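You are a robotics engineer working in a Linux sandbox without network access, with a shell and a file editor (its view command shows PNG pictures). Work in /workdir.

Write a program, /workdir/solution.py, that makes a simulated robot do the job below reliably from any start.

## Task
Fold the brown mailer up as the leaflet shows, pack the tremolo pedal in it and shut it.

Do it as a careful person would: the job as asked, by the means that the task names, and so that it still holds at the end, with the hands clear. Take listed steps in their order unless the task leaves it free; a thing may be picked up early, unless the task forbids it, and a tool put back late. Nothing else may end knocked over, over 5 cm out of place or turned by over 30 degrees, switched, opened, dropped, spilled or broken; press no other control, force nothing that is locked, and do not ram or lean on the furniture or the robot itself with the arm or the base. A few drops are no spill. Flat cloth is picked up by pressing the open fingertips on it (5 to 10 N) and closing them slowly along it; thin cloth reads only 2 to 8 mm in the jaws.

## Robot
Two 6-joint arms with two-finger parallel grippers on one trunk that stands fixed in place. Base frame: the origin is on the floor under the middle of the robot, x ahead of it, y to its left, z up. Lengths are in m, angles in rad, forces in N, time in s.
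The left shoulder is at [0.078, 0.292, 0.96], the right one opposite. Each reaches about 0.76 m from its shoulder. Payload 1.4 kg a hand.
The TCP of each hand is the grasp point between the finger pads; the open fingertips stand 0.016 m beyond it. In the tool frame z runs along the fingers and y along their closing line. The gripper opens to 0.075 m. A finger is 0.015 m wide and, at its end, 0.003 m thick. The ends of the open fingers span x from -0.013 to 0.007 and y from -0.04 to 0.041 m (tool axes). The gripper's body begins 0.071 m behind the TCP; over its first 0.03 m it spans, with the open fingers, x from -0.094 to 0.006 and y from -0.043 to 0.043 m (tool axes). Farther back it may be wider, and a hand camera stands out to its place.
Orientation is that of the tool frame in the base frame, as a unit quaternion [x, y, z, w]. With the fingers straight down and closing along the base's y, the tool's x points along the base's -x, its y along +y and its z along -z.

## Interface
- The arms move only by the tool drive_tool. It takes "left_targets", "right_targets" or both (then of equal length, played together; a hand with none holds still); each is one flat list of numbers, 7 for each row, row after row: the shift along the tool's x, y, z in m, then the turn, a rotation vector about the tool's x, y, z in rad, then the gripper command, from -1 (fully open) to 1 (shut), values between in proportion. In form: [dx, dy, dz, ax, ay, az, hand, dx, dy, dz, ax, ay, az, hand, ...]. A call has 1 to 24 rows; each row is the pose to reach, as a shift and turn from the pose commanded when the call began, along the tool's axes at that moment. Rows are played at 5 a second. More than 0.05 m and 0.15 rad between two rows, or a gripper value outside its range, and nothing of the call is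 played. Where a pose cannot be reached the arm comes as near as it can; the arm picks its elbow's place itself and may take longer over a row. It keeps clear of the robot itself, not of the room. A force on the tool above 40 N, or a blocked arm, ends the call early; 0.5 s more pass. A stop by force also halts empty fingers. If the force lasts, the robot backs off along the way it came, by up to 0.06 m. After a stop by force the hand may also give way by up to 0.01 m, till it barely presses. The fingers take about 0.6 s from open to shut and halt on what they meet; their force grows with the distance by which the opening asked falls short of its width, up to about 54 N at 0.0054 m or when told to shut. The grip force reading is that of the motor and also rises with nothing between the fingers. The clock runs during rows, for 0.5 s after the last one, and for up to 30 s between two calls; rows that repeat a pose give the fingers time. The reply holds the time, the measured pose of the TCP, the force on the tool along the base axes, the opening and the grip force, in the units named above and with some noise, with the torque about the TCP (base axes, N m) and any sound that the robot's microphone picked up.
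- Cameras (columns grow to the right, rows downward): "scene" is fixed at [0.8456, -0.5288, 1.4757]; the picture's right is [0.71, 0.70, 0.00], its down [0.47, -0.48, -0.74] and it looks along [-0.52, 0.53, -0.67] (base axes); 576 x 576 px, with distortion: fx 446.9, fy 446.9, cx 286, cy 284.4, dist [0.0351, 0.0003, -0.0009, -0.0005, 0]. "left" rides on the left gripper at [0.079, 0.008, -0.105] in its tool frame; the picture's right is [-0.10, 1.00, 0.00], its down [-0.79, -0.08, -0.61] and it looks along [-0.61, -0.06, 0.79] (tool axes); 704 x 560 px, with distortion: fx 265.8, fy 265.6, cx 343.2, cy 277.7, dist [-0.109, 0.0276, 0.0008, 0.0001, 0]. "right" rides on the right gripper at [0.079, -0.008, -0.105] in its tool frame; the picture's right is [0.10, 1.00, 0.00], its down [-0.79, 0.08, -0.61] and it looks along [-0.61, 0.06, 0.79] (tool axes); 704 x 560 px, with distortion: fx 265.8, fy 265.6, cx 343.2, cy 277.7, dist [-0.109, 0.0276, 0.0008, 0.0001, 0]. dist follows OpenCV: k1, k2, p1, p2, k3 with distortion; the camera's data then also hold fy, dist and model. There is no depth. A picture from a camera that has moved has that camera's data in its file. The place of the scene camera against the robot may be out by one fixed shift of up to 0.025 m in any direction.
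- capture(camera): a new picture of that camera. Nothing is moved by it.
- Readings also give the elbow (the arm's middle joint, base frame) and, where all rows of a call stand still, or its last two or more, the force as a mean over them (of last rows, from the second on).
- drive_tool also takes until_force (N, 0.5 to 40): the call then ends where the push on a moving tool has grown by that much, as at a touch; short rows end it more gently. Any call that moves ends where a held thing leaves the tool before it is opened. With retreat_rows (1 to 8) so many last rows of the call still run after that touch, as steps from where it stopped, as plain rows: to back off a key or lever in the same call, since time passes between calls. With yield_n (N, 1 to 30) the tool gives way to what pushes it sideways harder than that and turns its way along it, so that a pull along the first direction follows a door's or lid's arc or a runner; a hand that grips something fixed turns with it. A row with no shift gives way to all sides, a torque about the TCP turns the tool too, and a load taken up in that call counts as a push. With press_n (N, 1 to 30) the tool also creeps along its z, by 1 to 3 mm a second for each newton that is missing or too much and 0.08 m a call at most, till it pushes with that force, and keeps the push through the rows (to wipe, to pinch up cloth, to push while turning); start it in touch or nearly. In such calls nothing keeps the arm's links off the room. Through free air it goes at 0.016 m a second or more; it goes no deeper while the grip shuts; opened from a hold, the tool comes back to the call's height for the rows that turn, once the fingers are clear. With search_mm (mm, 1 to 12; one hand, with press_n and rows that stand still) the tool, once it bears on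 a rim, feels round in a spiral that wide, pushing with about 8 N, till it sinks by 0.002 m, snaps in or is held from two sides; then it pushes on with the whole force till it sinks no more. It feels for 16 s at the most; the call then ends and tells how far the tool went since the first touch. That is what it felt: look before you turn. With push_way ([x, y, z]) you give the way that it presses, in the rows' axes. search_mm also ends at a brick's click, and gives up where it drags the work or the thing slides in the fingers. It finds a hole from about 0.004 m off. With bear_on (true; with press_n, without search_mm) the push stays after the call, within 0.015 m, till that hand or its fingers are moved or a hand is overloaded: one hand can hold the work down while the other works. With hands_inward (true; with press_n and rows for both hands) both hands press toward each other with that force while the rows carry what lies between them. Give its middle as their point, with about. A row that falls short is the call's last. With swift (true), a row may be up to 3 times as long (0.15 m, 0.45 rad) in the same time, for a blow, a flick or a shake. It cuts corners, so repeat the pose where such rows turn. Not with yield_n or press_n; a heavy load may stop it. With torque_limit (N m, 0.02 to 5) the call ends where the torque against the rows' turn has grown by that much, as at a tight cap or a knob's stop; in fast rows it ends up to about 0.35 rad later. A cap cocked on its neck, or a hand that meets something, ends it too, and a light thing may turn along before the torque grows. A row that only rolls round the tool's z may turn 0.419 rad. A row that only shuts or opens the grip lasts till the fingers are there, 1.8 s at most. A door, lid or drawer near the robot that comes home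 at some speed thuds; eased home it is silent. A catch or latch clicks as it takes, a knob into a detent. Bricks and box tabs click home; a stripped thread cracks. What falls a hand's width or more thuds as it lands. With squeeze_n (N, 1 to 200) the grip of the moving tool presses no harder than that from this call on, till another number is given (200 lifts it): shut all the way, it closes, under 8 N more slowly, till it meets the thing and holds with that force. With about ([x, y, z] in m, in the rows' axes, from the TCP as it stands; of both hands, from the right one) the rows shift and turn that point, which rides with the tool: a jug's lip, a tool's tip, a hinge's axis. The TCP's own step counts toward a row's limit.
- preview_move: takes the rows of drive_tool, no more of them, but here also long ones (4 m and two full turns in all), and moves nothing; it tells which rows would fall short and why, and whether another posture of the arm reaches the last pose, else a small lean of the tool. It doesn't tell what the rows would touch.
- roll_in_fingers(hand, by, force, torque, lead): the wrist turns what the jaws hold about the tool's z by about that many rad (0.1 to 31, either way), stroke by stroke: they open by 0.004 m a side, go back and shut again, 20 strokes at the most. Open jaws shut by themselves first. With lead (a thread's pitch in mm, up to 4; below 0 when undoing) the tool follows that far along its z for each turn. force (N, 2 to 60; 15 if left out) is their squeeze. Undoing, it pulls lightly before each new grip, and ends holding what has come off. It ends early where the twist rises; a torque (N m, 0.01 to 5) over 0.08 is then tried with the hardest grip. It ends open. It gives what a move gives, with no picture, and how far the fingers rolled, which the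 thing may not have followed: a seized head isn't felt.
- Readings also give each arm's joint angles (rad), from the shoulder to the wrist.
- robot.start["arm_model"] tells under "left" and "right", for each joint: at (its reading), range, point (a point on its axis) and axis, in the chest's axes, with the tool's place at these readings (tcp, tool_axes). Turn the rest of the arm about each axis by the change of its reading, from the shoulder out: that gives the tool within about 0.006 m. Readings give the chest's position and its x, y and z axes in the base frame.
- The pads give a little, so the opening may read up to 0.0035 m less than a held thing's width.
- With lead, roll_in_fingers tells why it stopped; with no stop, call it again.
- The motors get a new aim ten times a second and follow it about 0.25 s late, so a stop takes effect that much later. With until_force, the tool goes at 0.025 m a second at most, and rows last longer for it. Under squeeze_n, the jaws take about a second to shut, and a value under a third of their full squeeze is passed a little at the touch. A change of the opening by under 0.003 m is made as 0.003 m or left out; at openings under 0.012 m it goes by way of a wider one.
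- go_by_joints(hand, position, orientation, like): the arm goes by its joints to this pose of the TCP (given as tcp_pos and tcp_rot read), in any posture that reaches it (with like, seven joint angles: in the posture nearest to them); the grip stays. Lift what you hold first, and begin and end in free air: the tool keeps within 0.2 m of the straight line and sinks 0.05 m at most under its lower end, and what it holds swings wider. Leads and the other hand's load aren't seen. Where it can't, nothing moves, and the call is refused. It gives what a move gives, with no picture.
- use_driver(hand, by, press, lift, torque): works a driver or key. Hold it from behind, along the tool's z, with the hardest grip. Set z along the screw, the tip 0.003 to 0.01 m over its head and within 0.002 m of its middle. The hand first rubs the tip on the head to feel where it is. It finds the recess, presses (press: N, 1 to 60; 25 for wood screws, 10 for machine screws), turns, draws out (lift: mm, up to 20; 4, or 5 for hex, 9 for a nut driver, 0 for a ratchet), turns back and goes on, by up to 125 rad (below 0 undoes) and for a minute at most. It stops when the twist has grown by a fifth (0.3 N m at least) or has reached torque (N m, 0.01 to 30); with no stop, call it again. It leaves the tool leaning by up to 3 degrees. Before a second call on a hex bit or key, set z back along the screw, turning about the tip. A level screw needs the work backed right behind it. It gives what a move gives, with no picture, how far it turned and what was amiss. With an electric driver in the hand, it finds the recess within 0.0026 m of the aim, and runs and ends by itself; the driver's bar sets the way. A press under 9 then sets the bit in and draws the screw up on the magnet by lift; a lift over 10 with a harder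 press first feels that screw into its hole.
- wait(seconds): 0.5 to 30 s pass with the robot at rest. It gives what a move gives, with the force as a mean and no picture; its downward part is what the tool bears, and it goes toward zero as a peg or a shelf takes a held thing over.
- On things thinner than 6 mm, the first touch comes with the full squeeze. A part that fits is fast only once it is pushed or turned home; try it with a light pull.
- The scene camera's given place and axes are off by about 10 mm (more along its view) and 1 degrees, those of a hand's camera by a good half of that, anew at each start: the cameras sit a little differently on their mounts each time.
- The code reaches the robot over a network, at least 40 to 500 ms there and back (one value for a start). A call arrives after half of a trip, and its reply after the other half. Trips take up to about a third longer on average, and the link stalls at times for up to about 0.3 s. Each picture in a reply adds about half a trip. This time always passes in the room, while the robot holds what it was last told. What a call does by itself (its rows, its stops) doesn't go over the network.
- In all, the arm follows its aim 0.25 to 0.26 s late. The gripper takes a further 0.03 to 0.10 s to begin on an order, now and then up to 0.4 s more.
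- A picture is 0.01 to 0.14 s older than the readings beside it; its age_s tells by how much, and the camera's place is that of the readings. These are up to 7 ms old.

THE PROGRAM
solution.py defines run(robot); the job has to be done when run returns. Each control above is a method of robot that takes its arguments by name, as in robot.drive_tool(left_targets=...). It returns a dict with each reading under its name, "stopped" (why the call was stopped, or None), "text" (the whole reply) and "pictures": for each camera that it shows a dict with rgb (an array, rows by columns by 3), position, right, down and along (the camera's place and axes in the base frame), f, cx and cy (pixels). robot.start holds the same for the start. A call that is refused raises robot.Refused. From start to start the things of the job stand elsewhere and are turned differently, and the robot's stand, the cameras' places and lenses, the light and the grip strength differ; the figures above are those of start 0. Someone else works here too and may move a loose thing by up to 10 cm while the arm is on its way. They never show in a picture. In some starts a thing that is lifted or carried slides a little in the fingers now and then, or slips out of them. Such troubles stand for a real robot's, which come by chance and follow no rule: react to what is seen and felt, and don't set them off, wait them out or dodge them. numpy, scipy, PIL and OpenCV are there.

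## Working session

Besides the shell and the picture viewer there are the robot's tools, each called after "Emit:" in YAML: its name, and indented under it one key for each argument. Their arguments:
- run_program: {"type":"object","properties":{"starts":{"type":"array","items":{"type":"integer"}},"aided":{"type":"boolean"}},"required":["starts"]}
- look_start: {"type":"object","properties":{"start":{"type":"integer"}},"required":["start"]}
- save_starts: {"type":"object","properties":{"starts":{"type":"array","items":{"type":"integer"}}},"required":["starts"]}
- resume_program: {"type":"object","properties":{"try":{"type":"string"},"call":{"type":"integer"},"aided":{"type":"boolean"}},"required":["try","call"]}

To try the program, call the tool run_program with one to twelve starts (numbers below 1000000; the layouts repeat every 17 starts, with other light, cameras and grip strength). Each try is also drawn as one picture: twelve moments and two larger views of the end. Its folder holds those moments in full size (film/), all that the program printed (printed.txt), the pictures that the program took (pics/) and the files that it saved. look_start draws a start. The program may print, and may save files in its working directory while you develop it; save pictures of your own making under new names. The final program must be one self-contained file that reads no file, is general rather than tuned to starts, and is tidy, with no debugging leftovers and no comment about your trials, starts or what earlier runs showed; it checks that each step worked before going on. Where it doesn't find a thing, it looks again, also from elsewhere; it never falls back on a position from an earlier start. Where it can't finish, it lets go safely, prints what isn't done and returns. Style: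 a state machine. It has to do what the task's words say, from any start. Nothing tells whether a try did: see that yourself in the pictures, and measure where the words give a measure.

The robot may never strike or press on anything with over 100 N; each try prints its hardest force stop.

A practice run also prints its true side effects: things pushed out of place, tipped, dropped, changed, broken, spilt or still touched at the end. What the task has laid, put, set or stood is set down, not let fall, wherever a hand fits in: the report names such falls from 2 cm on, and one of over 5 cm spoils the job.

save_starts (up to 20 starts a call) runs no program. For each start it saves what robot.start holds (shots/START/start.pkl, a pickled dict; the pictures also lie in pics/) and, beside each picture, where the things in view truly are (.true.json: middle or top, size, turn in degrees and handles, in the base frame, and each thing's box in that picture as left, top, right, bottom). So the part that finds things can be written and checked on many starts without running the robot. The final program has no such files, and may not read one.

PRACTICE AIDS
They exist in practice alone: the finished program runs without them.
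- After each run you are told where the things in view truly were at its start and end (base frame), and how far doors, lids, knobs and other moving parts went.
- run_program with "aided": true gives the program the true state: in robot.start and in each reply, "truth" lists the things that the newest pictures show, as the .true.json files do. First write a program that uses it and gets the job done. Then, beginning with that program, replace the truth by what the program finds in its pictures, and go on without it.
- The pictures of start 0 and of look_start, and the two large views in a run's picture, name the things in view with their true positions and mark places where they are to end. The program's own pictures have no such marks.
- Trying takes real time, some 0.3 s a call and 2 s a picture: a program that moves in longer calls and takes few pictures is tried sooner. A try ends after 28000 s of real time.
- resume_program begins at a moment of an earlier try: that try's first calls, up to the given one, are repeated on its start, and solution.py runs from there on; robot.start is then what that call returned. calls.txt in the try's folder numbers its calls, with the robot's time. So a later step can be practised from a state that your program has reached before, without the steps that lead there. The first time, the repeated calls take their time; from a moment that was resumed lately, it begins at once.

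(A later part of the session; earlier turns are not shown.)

View /workdir/tmp/a.png

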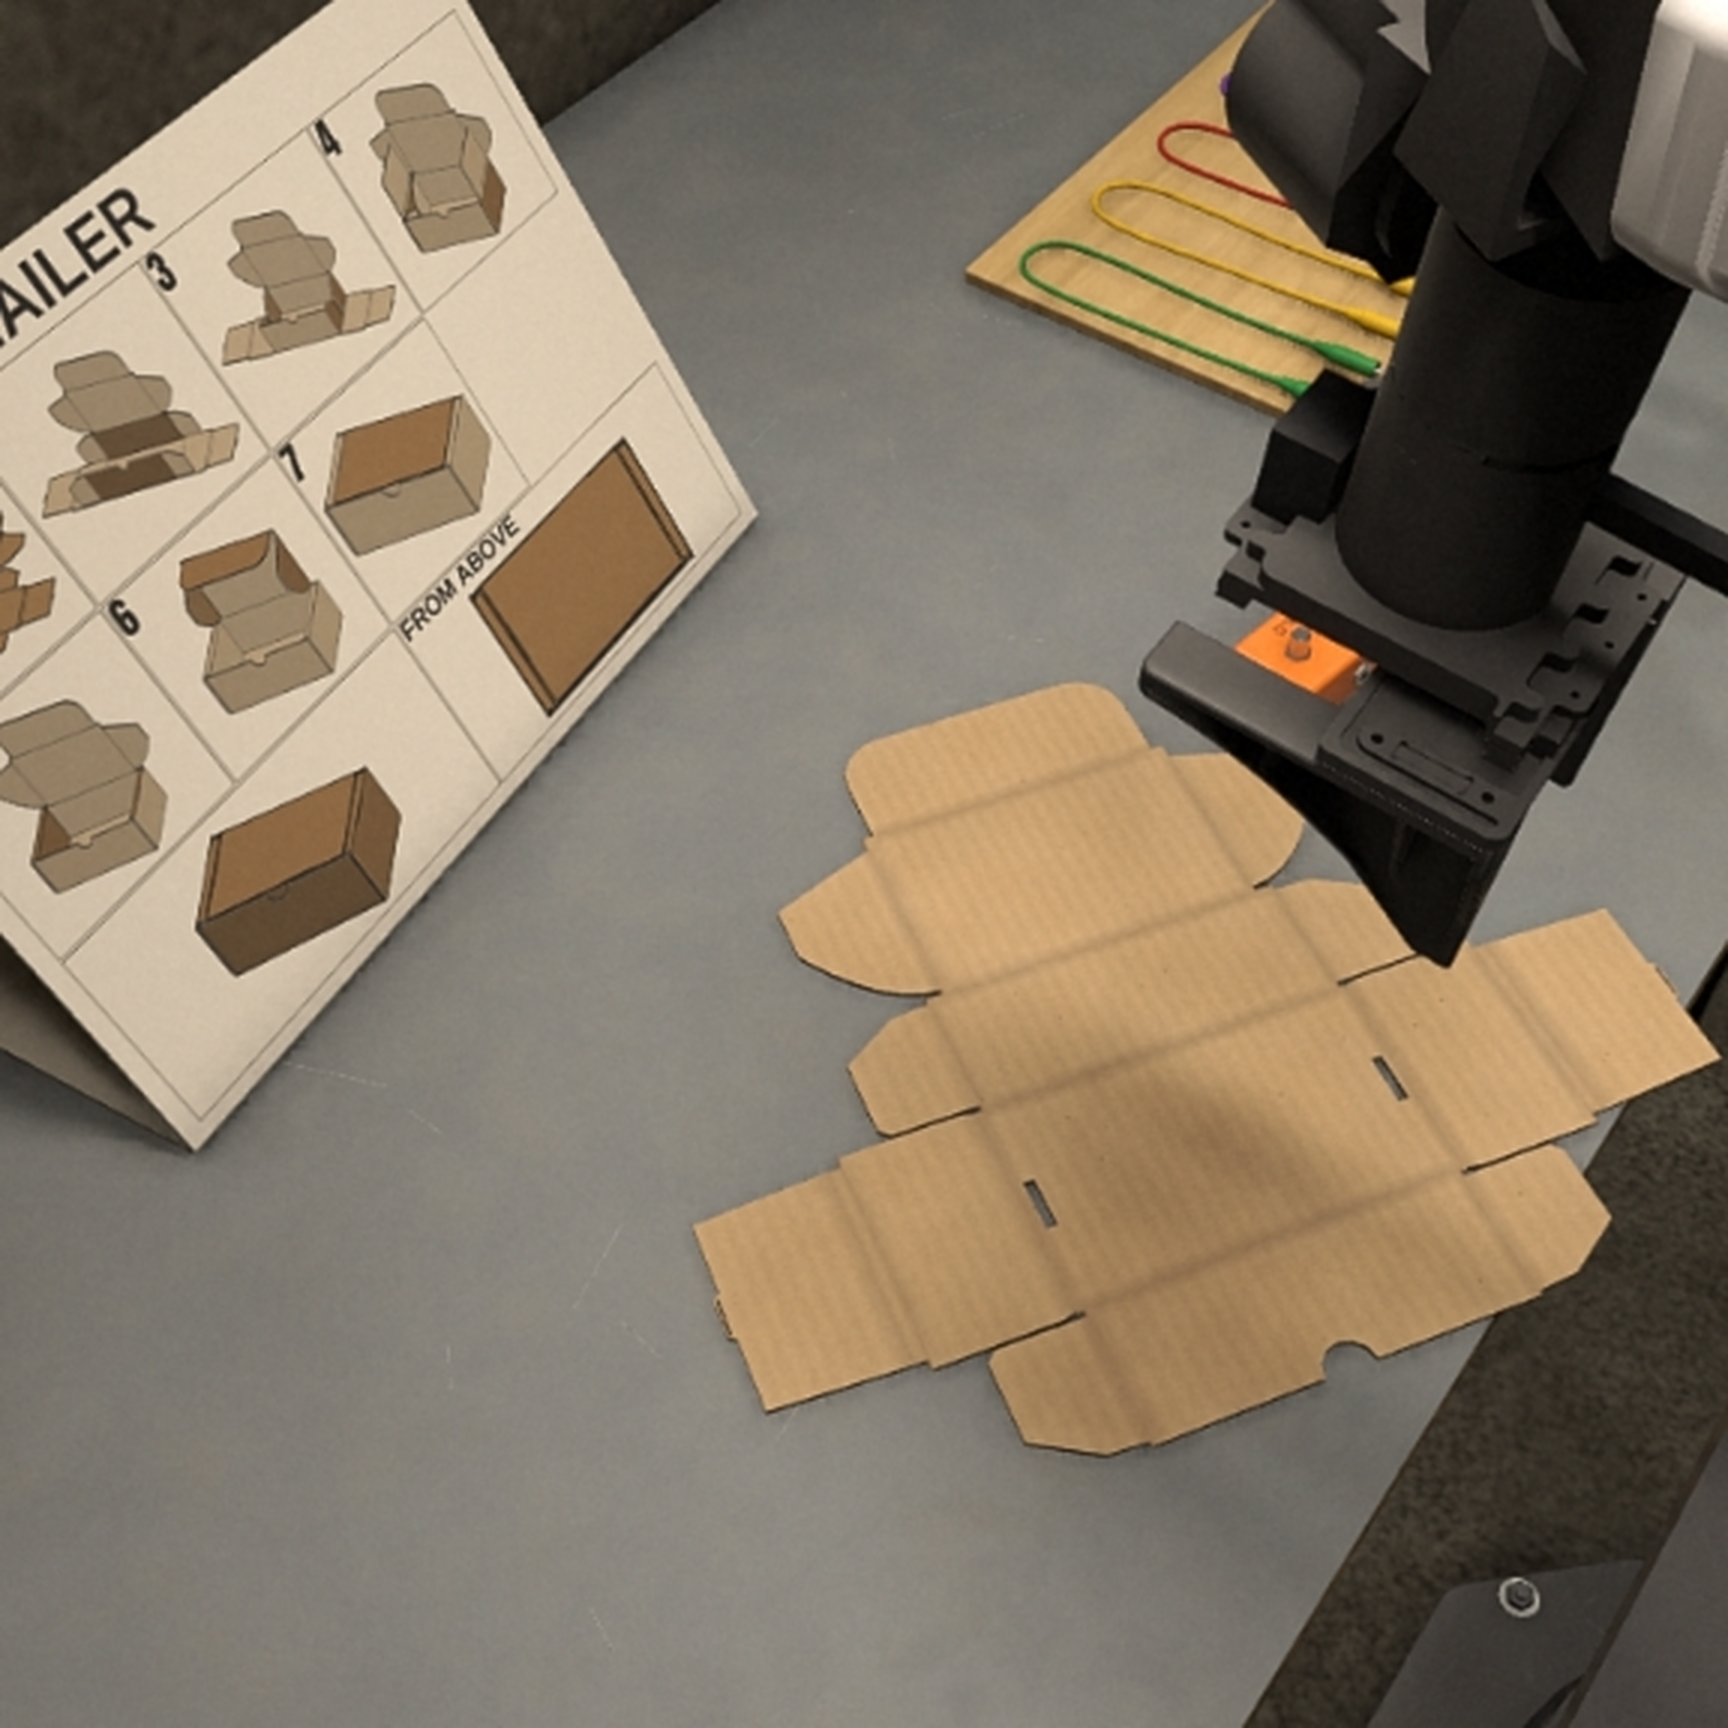

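```bash
cd /workdir; python3 - <<'E'
import json,pickle,numpy as np,collections
acc=collections.defaultdict(list)
for i in range(17):
    d={}
    for c in ['scene','left','right']:
        for t in json.load(open(f'shots/{i}/pics/000_{c}.true.json'))['things']:
            d[t['name']]=t
    m=d['brown mailer']
    # frame: u toward the lid, v to left
    a=np.radians(m['yaw']+90)
    if 'brown mailer lid' in d:
        q=np.array(d['brown mailer lid']['centre'])-m['centre']; a2=np.arctan2(q[1],q[0]); 
        print(i,np.degrees(a),np.degrees(a2)); a=0.5*(a+a2)
    R=np.array([[np.cos(a),-np.sin(a),0],[np.sin(a),np.cos(a),0],[0,0,1]])
    for n,t in d.items():
        if 'mailer' not in n: 
            if i<3 or 'foot' in n or 'knob' in n: print(t)
            continue
        for k in ['centre','pivot','top']:
            if k in t: acc[n,k].append(R.T@(np.array(t[k])-m['centre']))
        if 'handles' in t:
            acc[n,'h'].append(R.T@(np.array(t['handles'][0])-m['centre']))
        if 'axis' in t: acc[n,'axis'].append(R.T@np.array(t['axis'])/1000)
        if 'shut_open' in t: acc[n,'so'].append(np.array(t['shut_open'])/1000)
for k in sorted(acc): print(k,np.round(np.mean(acc[k],0)*1000,1),np.round(np.std(acc[k],0)*1000,1),len(acc[k]))
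E
```

```text
0 14.999999999999998 15.054316559604837
{'name': 'tremolo pedal', 'centre': [0.665, -0.064, 0.756], 'size': [0.094, 0.044, 0.033], 'yaw': 35.0, 'tilt': 0, 'foot_top_z': [0.74, 0.773], 'box': [495, 331, 505, 341]}
{'name': 'tremolo pedal', 'centre': [0.612, -0.065, 0.756], 'size': [0.094, 0.044, 0.033], 'yaw': 121.0, 'tilt': 0, 'foot_top_z': [0.74, 0.773], 'box': [319, 319, 378, 357]}
{'name': 'tremolo pedal', 'centre': [0.457, -0.13, 0.756], 'size': [0.094, 0.044, 0.033], 'yaw': 81.0, 'tilt': 0, 'foot_top_z': [0.74, 0.773], 'box': [501, 264, 573, 303]}
{'name': 'red mini plug', 'centre': [0.544, -0.458, 0.754], 'size': [0.01, 0.01, 0.05], 'yaw': -90.0, 'tilt': 90, 'foot_top_z': [0.749, 0.759], 'box': [325, 306, 331, 326]}
{'name': 'yellow mini plug', 'centre': [0.544, -0.388, 0.754], 'size': [0.01, 0.01, 0.05], 'yaw': -90.0, 'tilt': 90, 'foot_top_z': [0.749, 0.759], 'box': [365, 307, 373, 327]}
3 57.00000000000001 57.5876933816488
4 50.0 50.4403320310055
{'name': 'tremolo rate knob', 'centre': [0.431, -0.181, 0.777], 'handles': [[0.431, -0.181, 0.778]], 'moves': 'turns', 'axis': [0.0, 0.0, -1.0], 'pivot': [0.431, -0.181, 0.772], 'now': 140.0, 'shut_open': [0.0, 270.0], 'box': [499, 284, 516, 298]}
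6 23.0 23.4985656759521
7 34.0 33.79656513477067
8 28.0 28.27486522121952
9 50.0 50.44033203100552
10 74.0 74.10716901966265
11 32.0 31.88356387460853
12 81.0 80.78897345918332
13 28.0 27.937142826538604
14 58.00000000000001 57.58769338164878
16 62.0 61.7251347787805
{'name': 'tremolo footswitch', 'centre': [0.564, -0.087, 0.778], 'handles': [[0.564, -0.087, 0.783]], 'moves': 'slides', 'axis': [0.0, 0.0, -1.0], 'now': -0.0, 'shut_open': [0.0, 0.003], 'box': [330, 325, 336, 334]}
('brown mailer', 'centre') [0. 0. 0.] [0. 0. 0.] 17
('brown mailer back wall', 'axis') [ 0. -1.  0.] [0. 0. 0.] 17
('brown mailer back wall', 'centre') [75.7  0.1  0. ] [0.3 0.4 0. ] 17
('brown mailer back wall', 'pivot') [46.4  0.1  0. ] [0.5 0.4 0. ] 17
('brown mailer back wall', 'so') [90.  0.] [0. 0.] 17
('brown mailer front wall', 'axis') [-0.  1.  0.] [0. 0. 0.] 16
('brown mailer front wall', 'centre') [-75.2  -0.1   0. ] [0.3 0.6 0. ] 16
('brown mailer front wall', 'pivot') [-46.3  -0.1   0. ] [0.4 0.6 0. ] 16
('brown mailer front wall', 'so') [90.  0.] [0. 0.] 16
('brown mailer inside', 'top') [4. 0. 2.] [0.3 0.5 0. ] 17
('brown mailer left back ear', 'axis') [1. 0. 0.] [0. 0. 0.] 16
('brown mailer left back ear', 'centre') [ 73.8 100.1   0. ] [0.4 0.4 0. ] 16
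('brown mailer left back ear', 'h') [ 70.  114.4   0. ] [0.4 0.4 0. ] 16
('brown mailer left back ear', 'pivot') [76.2 80.1  0. ] [0.4 0.6 0. ] 16
('brown mailer left back ear', 'so') [90.  0.] [0. 0.] 16
('brown mailer left front ear', 'axis') [1. 0. 0.] [0. 0. 0.] 14
('brown mailer left front ear', 'centre') [-74.1  99.7   0. ] [0.4 0.6 0. ] 14
('brown mailer left front ear', 'h') [-70.5 114.3   0. ] [0.3 0.6 0. ] 14
('brown mailer left front ear', 'pivot') [-76.4  79.8   0. ] [0.4 0.6 0. ] 14
('brown mailer left front ear', 'so') [90.  0.] [0. 0.] 14
('brown mailer left inner wall', 'axis') [1. 0. 0.] [0. 0. 0.] 12
('brown mailer left inner wall', 'centre') [ -0.3 176.3   0. ] [0.5 0.4 0. ] 12
('brown mailer left inner wall', 'h') [ -0.4 197.1   0. ] [0.8 0.3 0. ] 12
('brown mailer left inner wall', 'pivot') [-1.00e-01  1.48e+02  0.00e+00] [0.6 0.5 0. ] 12
('brown mailer left inner wall', 'so') [90.  0.] [0. 0.] 12
('brown mailer left lid wing', 'axis') [1. 0. 0.] [0. 0. 0.] 16
('brown mailer left lid wing', 'centre') [149.1  93.    0. ] [0.4 0.6 0. ] 16
('brown mailer left lid wing', 'h') [157.7 113.2   0. ] [0.5 0.5 0. ] 16
('brown mailer left lid wing', 'pivot') [147.7  72.2   0. ] [0.4 0.6 0. ] 16
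('brown mailer left lid wing', 'so') [90.  0.] [0. 0.] 16
('brown mailer left outer wall', 'axis') [1. 0. 0.] [0. 0. 0.] 17
('brown mailer left outer wall', 'centre') [ -0.2 112.3   0. ] [0.5 0.4 0. ] 17
('brown mailer left outer wall', 'pivot') [ 0.  83.3  0. ] [0.5 0.5 0. ] 17
('brown mailer left outer wall', 'so') [90.  0.] [0. 0.] 17
('brown mailer left wall top', 'axis') [1. 0. 0.] [0. 0. 0.] 15
('brown mailer left wall top', 'centre') [ -0.2 144.8   0. ] [0.7 0.4 0. ] 15
('brown mailer left wall top', 'pivot') [ -0.2 141.4   0. ] [0.5 0.4 0. ] 15
('brown mailer left wall top', 'so') [90.  0.] [0. 0.] 15
('brown mailer lid', 'axis') [ 0. -1.  0.] [0. 0. 0.] 13
('brown mailer lid', 'centre') [1.496e+02 1.000e-01 0.000e+00] [0.4 0.4 0. ] 13
('brown mailer lid', 'pivot') [104.5   0.2   0. ] [0.5 0.5 0. ] 13
('brown mailer lid', 'so') [90.  0.] [0. 0.] 13
('brown mailer right back ear', 'axis') [-1. -0.  0.] [0. 0. 0.] 15
('brown mailer right back ear', 'centre') [ 74.2 -99.8   0. ] [0.6 0.4 0. ] 15
('brown mailer right back ear', 'h') [  70.5 -114.3    0. ] [0.7 0.4 0. ] 15
('brown mailer right back ear', 'pivot') [ 76.5 -79.9   0. ] [0.6 0.4 0. ] 15
('brown mailer right back ear', 'so') [90.  0.] [0. 0.] 15
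('brown mailer right front ear', 'axis') [-1. -0.  0.] [0. 0. 0.] 14
('brown mailer right front ear', 'centre') [ -73.8 -100.2    0. ] [0.6 0.5 0. ] 14
('brown mailer right front ear', 'h') [ -70.  -114.4    0. ] [0.6 0.6 0. ] 14
('brown mailer right front ear', 'pivot') [-76.1 -80.    0. ] [0.5 0.6 0. ] 14
('brown mailer right front ear', 'so') [90.  0.] [0. 0.] 14
('brown mailer right inner wall', 'axis') [-1.  0.  0.] [0. 0. 0.] 7
('brown mailer right inner wall', 'centre') [-1.000e-01 -1.766e+02  0.000e+00] [0.7 0.2 0. ] 7
('brown mailer right inner wall', 'h') [  -0.  -197.2    0. ] [1.1 0.5 0. ] 7
('brown mailer right inner wall', 'pivot') [  -0.  -148.2    0. ] [0.8 0.4 0. ] 7
('brown mailer right inner wall', 'so') [90.  0.] [0. 0.] 7
('brown mailer right lid wing', 'axis') [-1. -0.  0.] [0. 0. 0.] 5
('brown mailer right lid wing', 'centre') [149.3 -92.5   0. ] [0.1 0.4 0. ] 5
('brown mailer right lid wing', 'h') [ 158.2 -112.7    0. ] [0.4 0.6 0. ] 5
('brown mailer right lid wing', 'pivot') [148.2 -71.5   0. ] [0.1 0.4 0. ] 5
('brown mailer right lid wing', 'so') [90.  0.] [0. 0.] 5
('brown mailer right outer wall', 'axis') [-1. -0.  0.] [0. 0. 0.] 17
('brown mailer right outer wall', 'centre') [   0.2 -112.7    0. ] [0.6 0.5 0. ] 17
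('brown mailer right outer wall', 'pivot') [  0.2 -83.3   0. ] [0.5 0.4 0. ] 17
('brown mailer right outer wall', 'so') [90.  0.] [0. 0.] 17
('brown mailer right wall top', 'axis') [-1. -0.  0.] [0. 0. 0.] 14
('brown mailer right wall top', 'centre') [ 1.000e-01 -1.449e+02  0.000e+00] [0.8 0.3 0. ] 14
('brown mailer right wall top', 'pivot') [   0.4 -141.4    0. ] [0.8 0.4 0. ] 14
('brown mailer right wall top', 'so') [90.  0.] [0. 0.] 14
('brown mailer tuck flap', 'axis') [ 0. -1.  0.] [0. 0. 0.] 7
('brown mailer tuck flap', 'centre') [2.195e+02 1.000e-01 0.000e+00] [0.4 0.4 0. ] 7
('brown mailer tuck flap', 'h') [2.371e+02 2.000e-01 0.000e+00] [0.5 0.7 0. ] 7
('brown mailer tuck flap', 'pivot') [ 1.94e+02 -1.00e-01  0.00e+00] [0.4 0.7 0. ] 7
('brown mailer tuck flap', 'so') [90.  0.] [0. 0.] 7
('mailer leaflet', 'centre') [ 326.5 -236.4  132. ] [0. 0. 0.] 1
```

Emit:
look_start:
  start: 2

```text
time: 0.0
left_tcp_pos: [0.2923, 0.1618, 1.0167]
left_tcp_rot: [0.003, 1.0, 0.003, -0.002]
left_wrist_force: [0.1, 0.2, 0.8]
left_moment: [0.03, 0.0, -0.03]
left_width: 0.075
left_grasp_force: 0.0
left_joint angles: [0.466, 0.154, 0.0, 1.515, 1.478, 1.574, 0.461]
left_elbow: [0.114, 0.273, 1.2211]
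right_tcp_pos: [0.2831, -0.4314, 0.9525]
right_tcp_rot: [0.003, 1.0, -0.005, -0.002]
right_wrist_force: [-0.8, -0.1, 0.2]
right_moment: [0.01, 0.01, 0.01]
right_width: 0.075
right_grasp_force: 0.1
right_joint angles: [-0.452, 0.103, 0.0, 1.827, 1.211, 1.58, -0.445]
right_elbow: [0.1021, -0.321, 1.2229]
chest position: [-0.0001, -0.0, 0.96]
chest axes: [[1.0, -0.0004, 0.0], [0.0004, 1.0, 0.0], [0.0, 0.0, 1.0]]
pictures: runs/002_start2/pics/000_scene.png, runs/002_start2/pics/000_right.png, runs/002_start2/pics/000_left.png
```

View /workdir/runs/002_start2/pics/000_left.png

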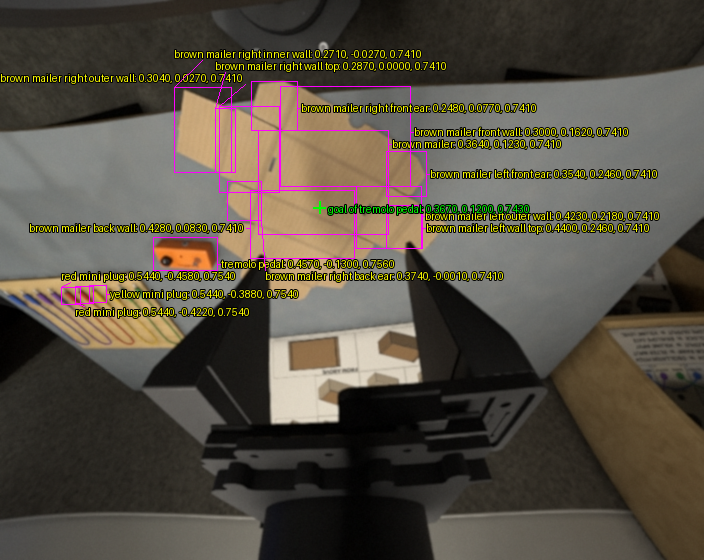

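```bash
cd /workdir; python3 - <<'E'
import json
seen=set()
for i in range(17):
    for c in ['scene','left','right']:
        for t in json.load(open(f'shots/{i}/pics/000_{c}.true.json'))['things']:
            if 'brown' not in t['name'] and t['name'] not in seen:
                seen.add(t['name']); print(i,t)
from PIL import Image
W=Image.new('RGB',(704*3,560*3))
for k,i in enumerate([1,3,5,6,7,10,12,15,16]):
    W.paste(Image.open(f'shots/{i}/pics/000_left.png'),((k%3)*704,(k//3)*560))
W.save('tmp/m0.png')
E
```

```text
0 {'name': 'tremolo pedal', 'centre': [0.665, -0.064, 0.756], 'size': [0.094, 0.044, 0.033], 'yaw': 35.0, 'tilt': 0, 'foot_top_z': [0.74, 0.773], 'box': [365, 397, 421, 433]}
2 {'name': 'red mini plug', 'centre': [0.544, -0.422, 0.754], 'size': [0.01, 0.01, 0.05], 'yaw': -90.0, 'tilt': 90, 'foot_top_z': [0.749, 0.759]}
2 {'name': 'yellow mini plug', 'centre': [0.544, -0.388, 0.754], 'size': [0.01, 0.01, 0.05], 'yaw': -90.0, 'tilt': 90, 'foot_top_z': [0.749, 0.759], 'box': [459, 92, 471, 100]}
5 {'name': 'tremolo rate knob', 'centre': [0.431, -0.181, 0.777], 'handles': [[0.431, -0.181, 0.778]], 'moves': 'turns', 'axis': [0.0, 0.0, -1.0], 'pivot': [0.431, -0.181, 0.772], 'now': 140.0, 'shut_open': [0.0, 270.0], 'box': [299, 459, 314, 477]}
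10 {'name': 'mailer leaflet', 'centre': [0.623, 0.35, 0.873], 'size': [0.42, 0.193, 0.265], 'yaw': -43.0, 'tilt': 0, 'foot_top_z': [0.74, 1.005], 'box': [391, 62, 580, 402]}
16 {'name': 'tremolo footswitch', 'centre': [0.564, -0.087, 0.778], 'handles': [[0.564, -0.087, 0.783]], 'moves': 'slides', 'axis': [0.0, 0.0, -1.0], 'now': -0.0, 'shut_open': [0.0, 0.003], 'box': [318, 415, 325, 425]}
```

View /workdir/tmp/m0.png

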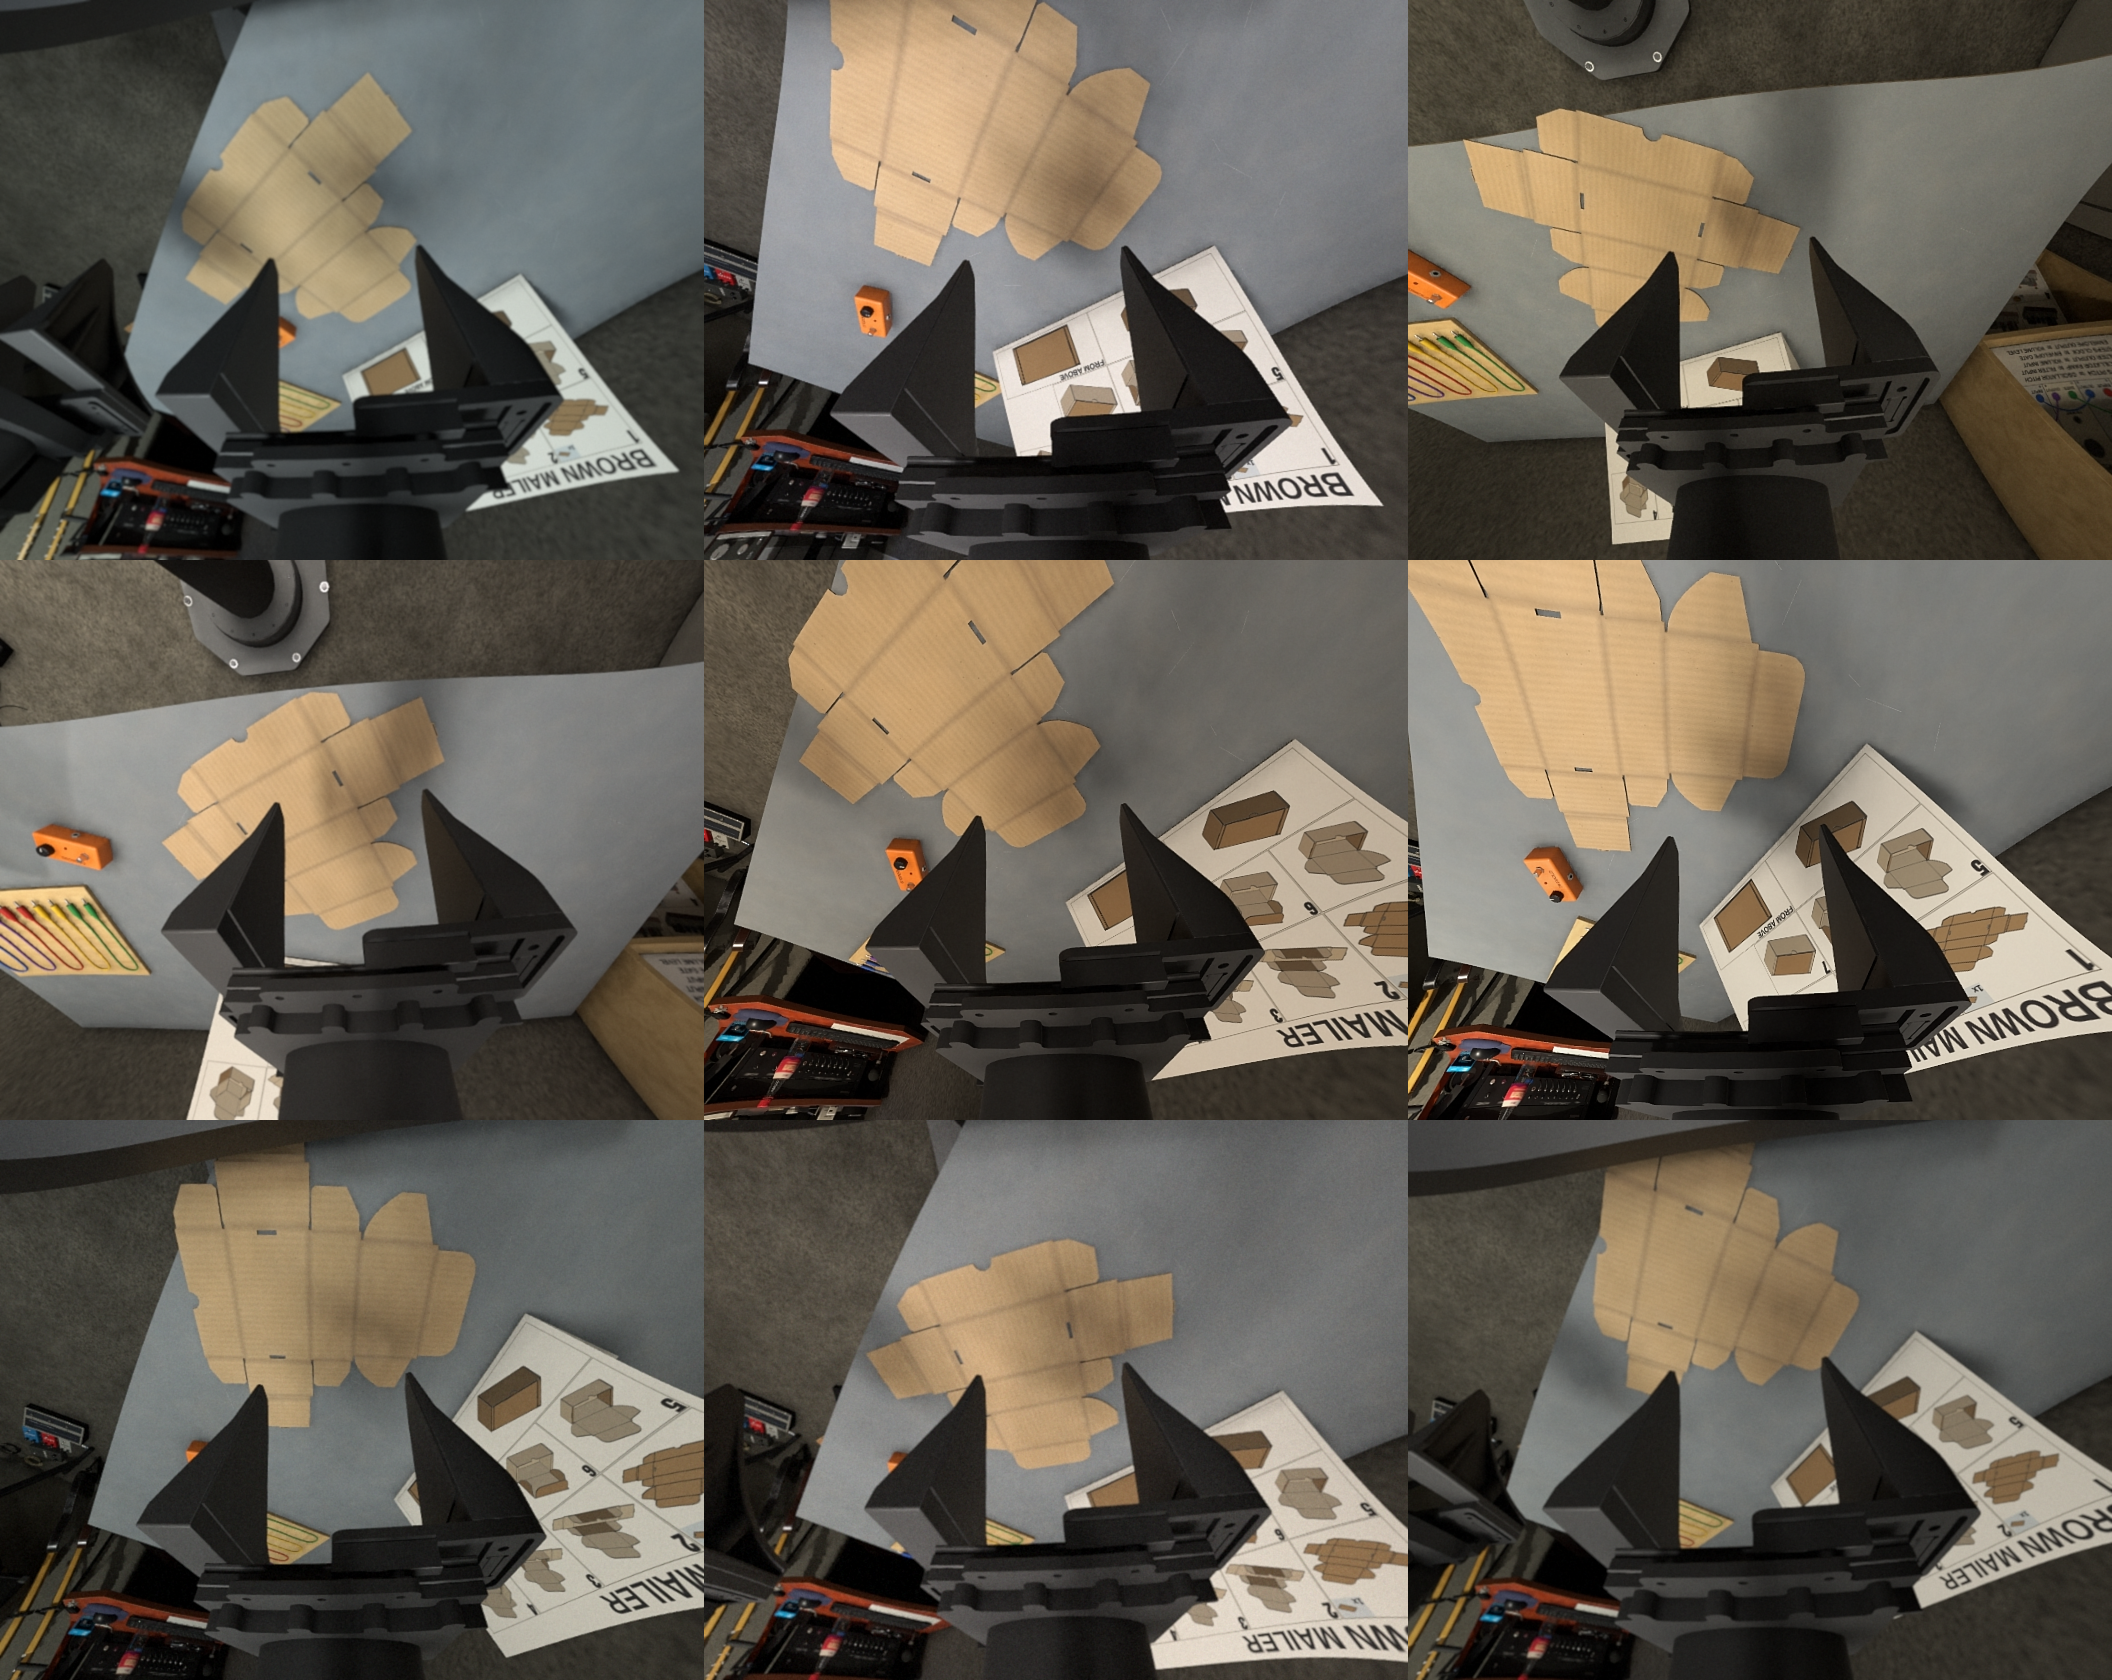

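```bash
cd /workdir; pip list 2>/dev/null | head -50; which gcc g++ cc; cat > solution.py <<'E'
import numpy as np, time, os
from scipy.spatial.transform import Rotation as Rot
def run(robot):
    print(os.getcwd(), [m for m in dir(robot) if not m.startswith('_')])
    t=time.time()
    r=robot.drive_tool(left_targets=[0,0,0.02,0,0,0,-1, 0,0,0.04,0,0,0,1,0,0,0.04,0,0,0,1])
    print(time.time()-t, r.keys(), list(r['pictures'].keys()))
    print(r['text'])
    print(r.get('truth'))
    t=time.time()
    r=robot.capture(camera='left')
    print(time.time()-t, r.keys(), list(r['pictures'].keys()))
    print(r['text'])
    print(r.get('truth'))
    t=time.time()
    r=robot.wait(seconds=0.5)
    print(time.time()-t, r.keys(), list(r['pictures'].keys()))
    print(r['text'])
    print(r.get('truth'))
    r=robot.preview_move(left_targets=[0,0,0.02,0,0,0,-1, 0,0,0.04,0,1.0,0,1,0,0,0.04,0,1.8,0,1])
    print(r)
    t=time.time()
    r=robot.go_by_joints(hand='right',position=[0.35,-0.15,0.9],orientation=[0,1,0,0])
    print(time.time()-t,r['text'])
    r=robot.capture(camera='scene')
E
```

```text
which: no gcc in (/usr/local/sbin:/usr/local/bin:/usr/sbin:/usr/bin:/sbin:/bin)
which: no g++ in (/usr/local/sbin:/usr/local/bin:/usr/sbin:/usr/bin:/sbin:/bin)
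which: no cc in (/usr/local/sbin:/usr/local/bin:/usr/sbin:/usr/bin:/sbin:/bin)
```

Emit:
run_program:
  starts: [6]
  aided: true

```text
start 6: the program ran to its end; ended at 4 s after 6 calls; force stops 0; side effects: none; picture: runs/003_start6/film.png
truly, at the start (base frame, m): brown mailer middle [0.429, 0.17, 0.741], turned -67.0 degrees; tremolo pedal middle [0.464, -0.172, 0.756], turned 69.0 degrees; brown mailer inside top [0.433, 0.172, 0.743], turned -67.0 degrees; brown mailer left outer wall middle [0.385, 0.273, 0.741], turned to -0.0 degrees (shut 90.0, open 0.0); brown mailer left front ear middle [0.322, 0.232, 0.741], turned to -0.0 degrees (shut 90.0, open 0.0); brown mailer left wall top middle [0.372, 0.303, 0.741], turned to -0.0 degrees (shut 90.0, open 0.0); brown mailer left inner wall middle [0.359, 0.332, 0.741], turned to -0.0 degrees (shut 90.0, open 0.0); brown mailer left back ear middle [0.457, 0.291, 0.741], turned to 0.0 degrees (shut 90.0, open 0.0); brown mailer front wall middle [0.36, 0.14, 0.741], turned to 0.0 degrees (shut 90.0, open 0.0); brown mailer back wall middle [0.499, 0.2, 0.741], turned to -0.0 degrees (shut 90.0, open 0.0); brown mailer left lid wing middle [0.529, 0.315, 0.741], turned to 0.0 degrees (shut 90.0, open 0.0); brown mailer right front ear middle [0.401, 0.049, 0.741], turned to -0.0 degrees (shut 90.0, open 0.0); brown mailer lid middle [0.567, 0.23, 0.741], turned to -0.0 degrees (shut 90.0, open 0.0); brown mailer right outer wall middle [0.474, 0.067, 0.741], turned to -0.0 degrees (shut 90.0, open 0.0); brown mailer right back ear middle [0.537, 0.108, 0.741], turned to 0.0 degrees (shut 90.0, open 0.0); brown mailer right wall top middle [0.487, 0.037, 0.741], turned to -0.0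 degrees (shut 90.0, open 0.0)
truly, at the end (base frame, m): brown mailer middle [0.429, 0.17, 0.741], turned -67.0 degrees; tremolo pedal middle [0.464, -0.172, 0.756], turned 69.0 degrees; brown mailer inside top [0.433, 0.172, 0.743], turned -67.0 degrees; tremolo rate knob middle [0.455, -0.196, 0.777], turned to 140.0 degrees (shut 0.0, open 270.0); tremolo footswitch middle [0.472, -0.145, 0.778], slid to -0.0 (shut 0.0, open 0.003); brown mailer left outer wall middle [0.385, 0.273, 0.741], turned to -0.0 degrees (shut 90.0, open 0.0); brown mailer left front ear middle [0.322, 0.232, 0.741], turned to -0.0 degrees (shut 90.0, open 0.0); brown mailer left wall top middle [0.372, 0.303, 0.741], turned to -0.0 degrees (shut 90.0, open 0.0); brown mailer left inner wall middle [0.359, 0.332, 0.741], turned to -0.0 degrees (shut 90.0, open 0.0); brown mailer left back ear middle [0.457, 0.291, 0.741], turned to 0.0 degrees (shut 90.0, open 0.0); brown mailer front wall middle [0.36, 0.14, 0.741], turned to 0.0 degrees (shut 90.0, open 0.0); brown mailer back wall middle [0.499, 0.2, 0.741], turned to -0.0 degrees (shut 90.0, open 0.0); brown mailer left lid wing middle [0.529, 0.315, 0.741], turned to 0.0 degrees (shut 90.0, open 0.0); brown mailer right front ear middle [0.401, 0.049, 0.741], turned to -0.0 degrees (shut 90.0, open 0.0); brown mailer right inner wall middle [0.5, 0.008, 0.741], turned to -0.0 degrees (shut 90.0, open 0.0); brown mailer lid middle [0.567, 0.23, 0.741], turned to -0.0 degrees (shut 90.0, open 0.0)
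truly, parts that move: brown mailer left outer wall turns from 90 (shut) to 0 (open) degrees: -0 at the start, -0 to -0 on the way, -0 at the end; brown mailer left front ear turns from 90 (shut) to 0 (open) degrees: -0 at the start, -0 to -0 on the way, -0 at the end; brown mailer left wall top turns from 90 (shut) to 0 (open) degrees: -0 at the start, -0 to -0 on the way, -0 at the end; brown mailer left inner wall turns from 90 (shut) to 0 (open) degrees: -0 at the start, -0 to -0 on the way, -0 at the end; brown mailer left back ear turns from 90 (shut) to 0 (open) degrees: 0 at the start, 0 to 0 on the way, 0 at the end; brown mailer front wall turns from 90 (shut) to 0 (open) degrees: 0 at the start, 0 to 0 on the way, 0 at the end; brown mailer back wall turns from 90 (shut) to 0 (open) degrees: -0 at the start, -0 to -0 on the way, -0 at the end; brown mailer left lid wing turns from 90 (shut) to 0 (open) degrees: 0 at the start, 0 to 0 on the way, 0 at the end
.741], 'handles': [[0.448, 0.303, 0.741]], 'moves': 'turns', 'axis': [0.92, 0.4, 0.0], 'pivot': [0.468, 0.274, 0.741], 'now': 0.0, 'shut_open': [90.0, 0.0]}, {'name': 'brown mailer front wall', 'centre': [0.36, 0.14, 0.741], 'moves': 'turns', 'axis': [-0.4, 0.92, 0.0], 'pivot': [0.387, 0.152, 0.741], 'now': 0.0, 'shut_open': [90.0, 0.0]}, {'name': 'brown mailer back wall', 'centre': [0.499, 0.2, 0.741], 'moves': 'turns', 'axis': [0.4, -0.92, 0.0], 'pivot': [0.472, 0.189, 0.741], 'now': -0.0, 'shut_open': [90.0, 0.0]}, {'name': 'brown mailer left lid wing', 'centre': [0.529, 0.315, 0.741], 'handles': [[0.529, 0.337, 0.741]], 'moves': 'turns', 'axis': [0.92, 0.4, 0.0], 'pivot': [0.536, 0.295, 0.741], 'now': 0.0, 'shut_open': [90.0, 0.0]}, {'name': 'brown mailer lid', 'centre': [0.567, 0.23, 0.741], 'moves':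 'turns', 'axis': [0.4, -0.92, 0.0], 'pivot': [0.525, 0.212, 0.741], 'now': -0.0, 'shut_open': [90.0, 0.0]}, {'name': 'brown mailer right front ear', 'centre': [0.401, 0.049, 0.741], 'handles': [[0.41, 0.037, 0.741]], 'moves': 'turns', 'axis': [-0.92, -0.4, 0.0], 'pivot': [0.391, 0.067, 0.741], 'now': -0.0, 'shut_open': [90.0, 0.0]}, {'name': 'brown mailer right outer wall', 'centre': [0.474, 0.067, 0.741], 'moves': 'turns', 'axis': [-0.92, -0.4, 0.0], 'pivot': [0.463, 0.094, 0.741], 'now': -0.0, 'shut_open': [90.0, 0.0]}, {'name': 'brown mailer right back ear', 'centre': [0.537, 0.108, 0.741], 'handles': [[0.539, 0.093, 0.741]], 'moves': 'turns', 'axis': [-0.92, -0.4, 0.0], 'pivot': [0.531, 0.127, 0.741], 'now': 0.0, 'shut_open': [90.0, 0.0]}, {'name': 'brown mailer right wall top', 'centre': [0.487, 0.037, 0.741], 'moves': 'turns', 'axis': [-0.92, -0.4, 0.0], 'pivot': [0.486, 0.04, 0.741], 'now': -0.0, 'shut_open': [90.0, 0.0]}], 'pictures': {}}
0.9244999885559082 time: 4.2
left_tcp_pos: [0.3552, 0.2534, 0.9125]
left_tcp_rot: [0.0, 1.0, 0.002, 0.003]
left_wrist_force: [1.4, 0.1, 0.4]
left_moment: [-0.01, -0.01, -0.04]
left_width: 0.0
left_grasp_force: 45.6
left_joint angles: [0.14, 0.293, 0.0, 1.758, 1.087, 1.576, 0.14]
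left_elbow: [0.1551, 0.287, 1.2129]
right_tcp_pos: [0.3501, -0.1501, 0.9009]
right_tcp_rot: [-0.003, 1.0, 0.001, 0.0]
right_wrist_force: [-0.7, -0.8, -0.2]
right_moment: [0.0, -0.05, 0.02]
right_width: 0.075
right_grasp_force: 0.0
right_joint angles: [0.421, 0.394, 0.0, 1.667, 1.079, 1.569, 0.417]
right_elbow: [0.171, -0.25, 1.2038]
chest position: [0.0, -0.0, 0.9599]
chest axes: [[1.0, 0.0001, 0.0], [-0.0001, 1.0, 0.0], [0.0, 0.0, 1.0]]
```

```bash
cd /workdir; find runs/003_start6 -type f | xargs ls -la; cat runs/003_start6/calls.txt; cut -c1-400 runs/003_start6/printed.txt
```

```text
-rw-r--r-- 1 agent agent    106 Jan  1  1970 runs/003_start6/calls.txt
-rw-r--r-- 1 agent agent 785617 Jan  1  1970 runs/003_start6/film.png
-rw-r--r-- 1 agent agent 189624 Jan  1  1970 runs/003_start6/film/00_0s.png
-rw-r--r-- 1 agent agent 189624 Jan  1  1970 runs/003_start6/film/01_0s.png
-rw-r--r-- 1 agent agent 189624 Jan  1  1970 runs/003_start6/film/02_0s.png
-rw-r--r-- 1 agent agent 197097 Jan  1  1970 runs/003_start6/film/03_4s.png
-rw-r--r-- 1 agent agent 197097 Jan  1  1970 runs/003_start6/film/04_4s.png
-rw-r--r-- 1 agent agent 197097 Jan  1  1970 runs/003_start6/film/05_4s.png
-rw-r--r-- 1 agent agent 197097 Jan  1  1970 runs/003_start6/film/06_4s.png
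-rw-r--r-- 1 agent agent 197097 Jan  1  1970 runs/003_start6/film/07_4s.png
-rw-r--r-- 1 agent agent 197097 Jan  1  1970 runs/003_start6/film/08_4s.png
-rw-r--r-- 1 agent agent 197141 Jan  1  1970 runs/003_start6/film/09_4s.png
-rw-r--r-- 1 agent agent 197141 Jan  1  1970 runs/003_start6/film/10_4s.png
-rw-r--r-- 1 agent agent 197141 Jan  1  1970 runs/003_start6/film/11_4s.png
-rw-r--r-- 1 agent agent    273 Jan  1  1970 runs/003_start6/pics/000_left.json
-rw-r--r-- 1 agent agent 507435 Jan  1  1970 runs/003_start6/pics/000_left.png
-rw-r--r-- 1 agent agent    276 Jan  1  1970 runs/003_start6/pics/000_right.json
-rw-r--r-- 1 agent agent 627871 Jan  1  1970 runs/003_start6/pics/000_right.png
-rw-r--r-- 1 agent agent    276 Jan  1  1970 runs/003_start6/pics/000_scene.json
-rw-r--r-- 1 agent agent 531320 Jan  1  1970 runs/003_start6/pics/000_scene.png
-rw-r--r-- 1 agent agent    274 Jan  1  1970 runs/003_start6/pics/002_left.json
-rw-r--r-- 1 agent agent 492617 Jan  1  1970 runs/003_start6/pics/002_left.png
-rw-r--r-- 1 agent agent    276 Jan  1  1970 runs/003_start6/pics/006_scene.json
-rw-r--r-- 1 agent agent 538612 Jan  1  1970 runs/003_start6/pics/006_scene.png
-rw-r--r-- 1 agent agent  15844 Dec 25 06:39 runs/003_start6/printed.txt
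-rw-r--r-- 1 agent agent    998 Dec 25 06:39 runs/003_start6/solution.py
1 1.7 s drive_tool
2 1.8 s capture
3 2.9 s wait
4 3.0 s preview_move
5 4.2 s go_by_joints
6 4.3 s capture
/workdir/runs/003_start6 ['Refused', 'start']
1.1345834732055664 dict_keys(['stopped', 'text', 'time', 'left_tcp_pos', 'left_tcp_rot', 'left_wrist_force', 'left_moment', 'left_width', 'left_grasp_force', 'left_joint angles', 'left_elbow', 'right_tcp_pos', 'right_tcp_rot', 'right_wrist_force', 'right_moment', 'right_width', 'right_grasp_force', 'right_joint angles', 'right_elbow', "left joints allow a turn about the tool's z of", 'chest positi
time: 1.7
left_tcp_pos: [0.3553, 0.2531, 0.9126]
left_tcp_rot: [0.0, 1.0, 0.002, 0.003]
left_wrist_force: [0.3, -0.9, 0.7]
left_moment: [0.01, 0.01, 0.0]
left_width: 0.0
left_grasp_force: 45.9
left_joint angles: [0.14, 0.293, 0.0, 1.756, 1.087, 1.576, 0.14]
left_elbow: [0.1551, 0.287, 1.2129]
right_tcp_pos: [0.2883, -0.4226, 0.9522]
right_tcp_rot: [0.003, 1.0, -0.003, -0.003]
right_wrist_force: [0.4, 0.3, 0.4]
right_moment: [0.02, 0.02, 0.0]
right_width: 0.075
right_grasp_force: 0.0
right_joint angles: [-0.419, 0.11, 0.0, 1.822, 1.211, 1.58, -0.414]
right_elbow: [0.1049, -0.3201, 1.222]
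left joints allow a turn about the tool's z of: [2.269, -1.92]
chest position: [0.0, -0.0, 0.9599]
chest axes: [[1.0, 0.0, 0.0], [0.0, 1.0, 0.0], [0.0, 0.0, 1.0]]
[{'name': 'brown mailer', 'centre': [0.429, 0.17, 0.741], 'size': [0.166, 0.093, 0.003], 'yaw': -67.0, 'tilt': 0, 'foot_top_z': [0.74, 0.743]}, {'name': 'tremolo pedal', 'centre': [0.464, -0.172, 0.756], 'size': [0.094, 0.044, 0.033], 'yaw': 69.0, 'tilt': 0, 'foot_top_z': [0.74, 0.773]}, {'name': 'brown mailer inside', 'top': [0.433, 0.172, 0.743], 'size': [0.122, 0.066], 'yaw': -67.0}, {'name': '
1.6144506931304932 dict_keys(['stopped', 'text', 'taken', 'truth', 'pictures']) ['left']
taken
[{'name': 'brown mailer', 'centre': [0.429, 0.17, 0.741], 'size': [0.166, 0.093, 0.003], 'yaw': -67.0, 'tilt': 0, 'foot_top_z': [0.74, 0.743]}, {'name': 'tremolo pedal', 'centre': [0.464, -0.172, 0.756], 'size': [0.094, 0.044, 0.033], 'yaw': 69.0, 'tilt': 0, 'foot_top_z': [0.74, 0.773]}, {'name': 'brown mailer inside', 'top': [0.433, 0.172, 0.743], 'size': [0.122, 0.066], 'yaw': -67.0}, {'name': '
0.710806131362915 dict_keys(['stopped', 'text', 'time', 'left_tcp_pos', 'left_tcp_rot', 'left_wrist_force', 'left_mean force', 'left_moment', 'left_width', 'left_grasp_force', 'left_joint angles', 'left_elbow', 'right_tcp_pos', 'right_tcp_rot', 'right_wrist_force', 'right_mean force', 'right_moment', 'right_width', 'right_grasp_force', 'right_joint angles', 'right_elbow', 'chest position', 'chest 
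time: 2.9
left_tcp_pos: [0.3553, 0.2531, 0.9126]
left_tcp_rot: [0.0, 1.0, 0.002, 0.003]
left_wrist_force: [0.4, 0.1, 0.4]
left_mean force: [0.07, -0.09, 0.48]
left_moment: [-0.01, 0.01, -0.02]
left_width: 0.0
left_grasp_force: 45.9
left_joint angles: [0.14, 0.293, 0.0, 1.758, 1.087, 1.576, 0.14]
left_elbow: [0.1551, 0.287, 1.2129]
right_tcp_pos: [0.2883, -0.4226, 0.9522]
right_tcp_rot: [0.003, 1.0, -0.003, -0.003]
right_wrist_force: [-1.1, 0.4, -0.6]
right_mean force: [-0.08, -0.01, 0.04]
right_moment: [-0.01, 0.0, -0.03]
right_width: 0.075
right_grasp_force: 0.2
right_joint angles: [-0.419, 0.11, 0.0, 1.822, 1.211, 1.58, -0.414]
right_elbow: [0.1049, -0.3201, 1.222]
chest position: [0.0, -0.0, 0.9599]
chest axes: [[1.0, 0.0, 0.0], [0.0, 1.0, 0.0], [0.0, 0.0, 1.0]]
[{'name': 'brown mailer', 'centre': [0.429, 0.17, 0.741], 'size': [0.166, 0.093, 0.003], 'yaw': -67.0, 'tilt': 0, 'foot_top_z': [0.74, 0.743]}, {'name': 'tremolo pedal', 'centre': [0.464, -0.172, 0.756], 'size': [0.094, 0.044, 0.033], 'yaw': 69.0, 'tilt': 0, 'foot_top_z': [0.74, 0.773]}, {'name': 'brown mailer inside', 'top': [0.433, 0.172, 0.743], 'size': [0.122, 0.066], 'yaw': -67.0}, {'name': '
{'stopped': None, 'text': 'left hand would fall short: row 2, 3 (row 2: joint 4 at its end (1 is at the shoulder); short by 0.009 m and 0.506 rad; no clear posture reaches the last pose from here)', 'left hand would fall short': 'row 2, 3 (row 2: joint 4 at its end (1 is at the shoulder); short by 0.009 m and 0.506 rad; no clear posture reaches the last pose from here)', 'truth': [{'name': 'brown 
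0.9244999885559082 time: 4.2
left_tcp_pos: [0.3552, 0.2534, 0.9125]
left_tcp_rot: [0.0, 1.0, 0.002, 0.003]
left_wrist_force: [1.4, 0.1, 0.4]
left_moment: [-0.01, -0.01, -0.04]
left_width: 0.0
left_grasp_force: 45.6
left_joint angles: [0.14, 0.293, 0.0, 1.758, 1.087, 1.576, 0.14]
left_elbow: [0.1551, 0.287, 1.2129]
right_tcp_pos: [0.3501, -0.1501, 0.9009]
right_tcp_rot: [-0.003, 1.0, 0.001, 0.0]
right_wrist_force: [-0.7, -0.8, -0.2]
right_moment: [0.0, -0.05, 0.02]
right_width: 0.075
right_grasp_force: 0.0
right_joint angles: [0.421, 0.394, 0.0, 1.667, 1.079, 1.569, 0.417]
right_elbow: [0.171, -0.25, 1.2038]
chest position: [0.0, -0.0, 0.9599]
chest axes: [[1.0, 0.0001, 0.0], [-0.0001, 1.0, 0.0], [0.0, 0.0, 1.0]]
```

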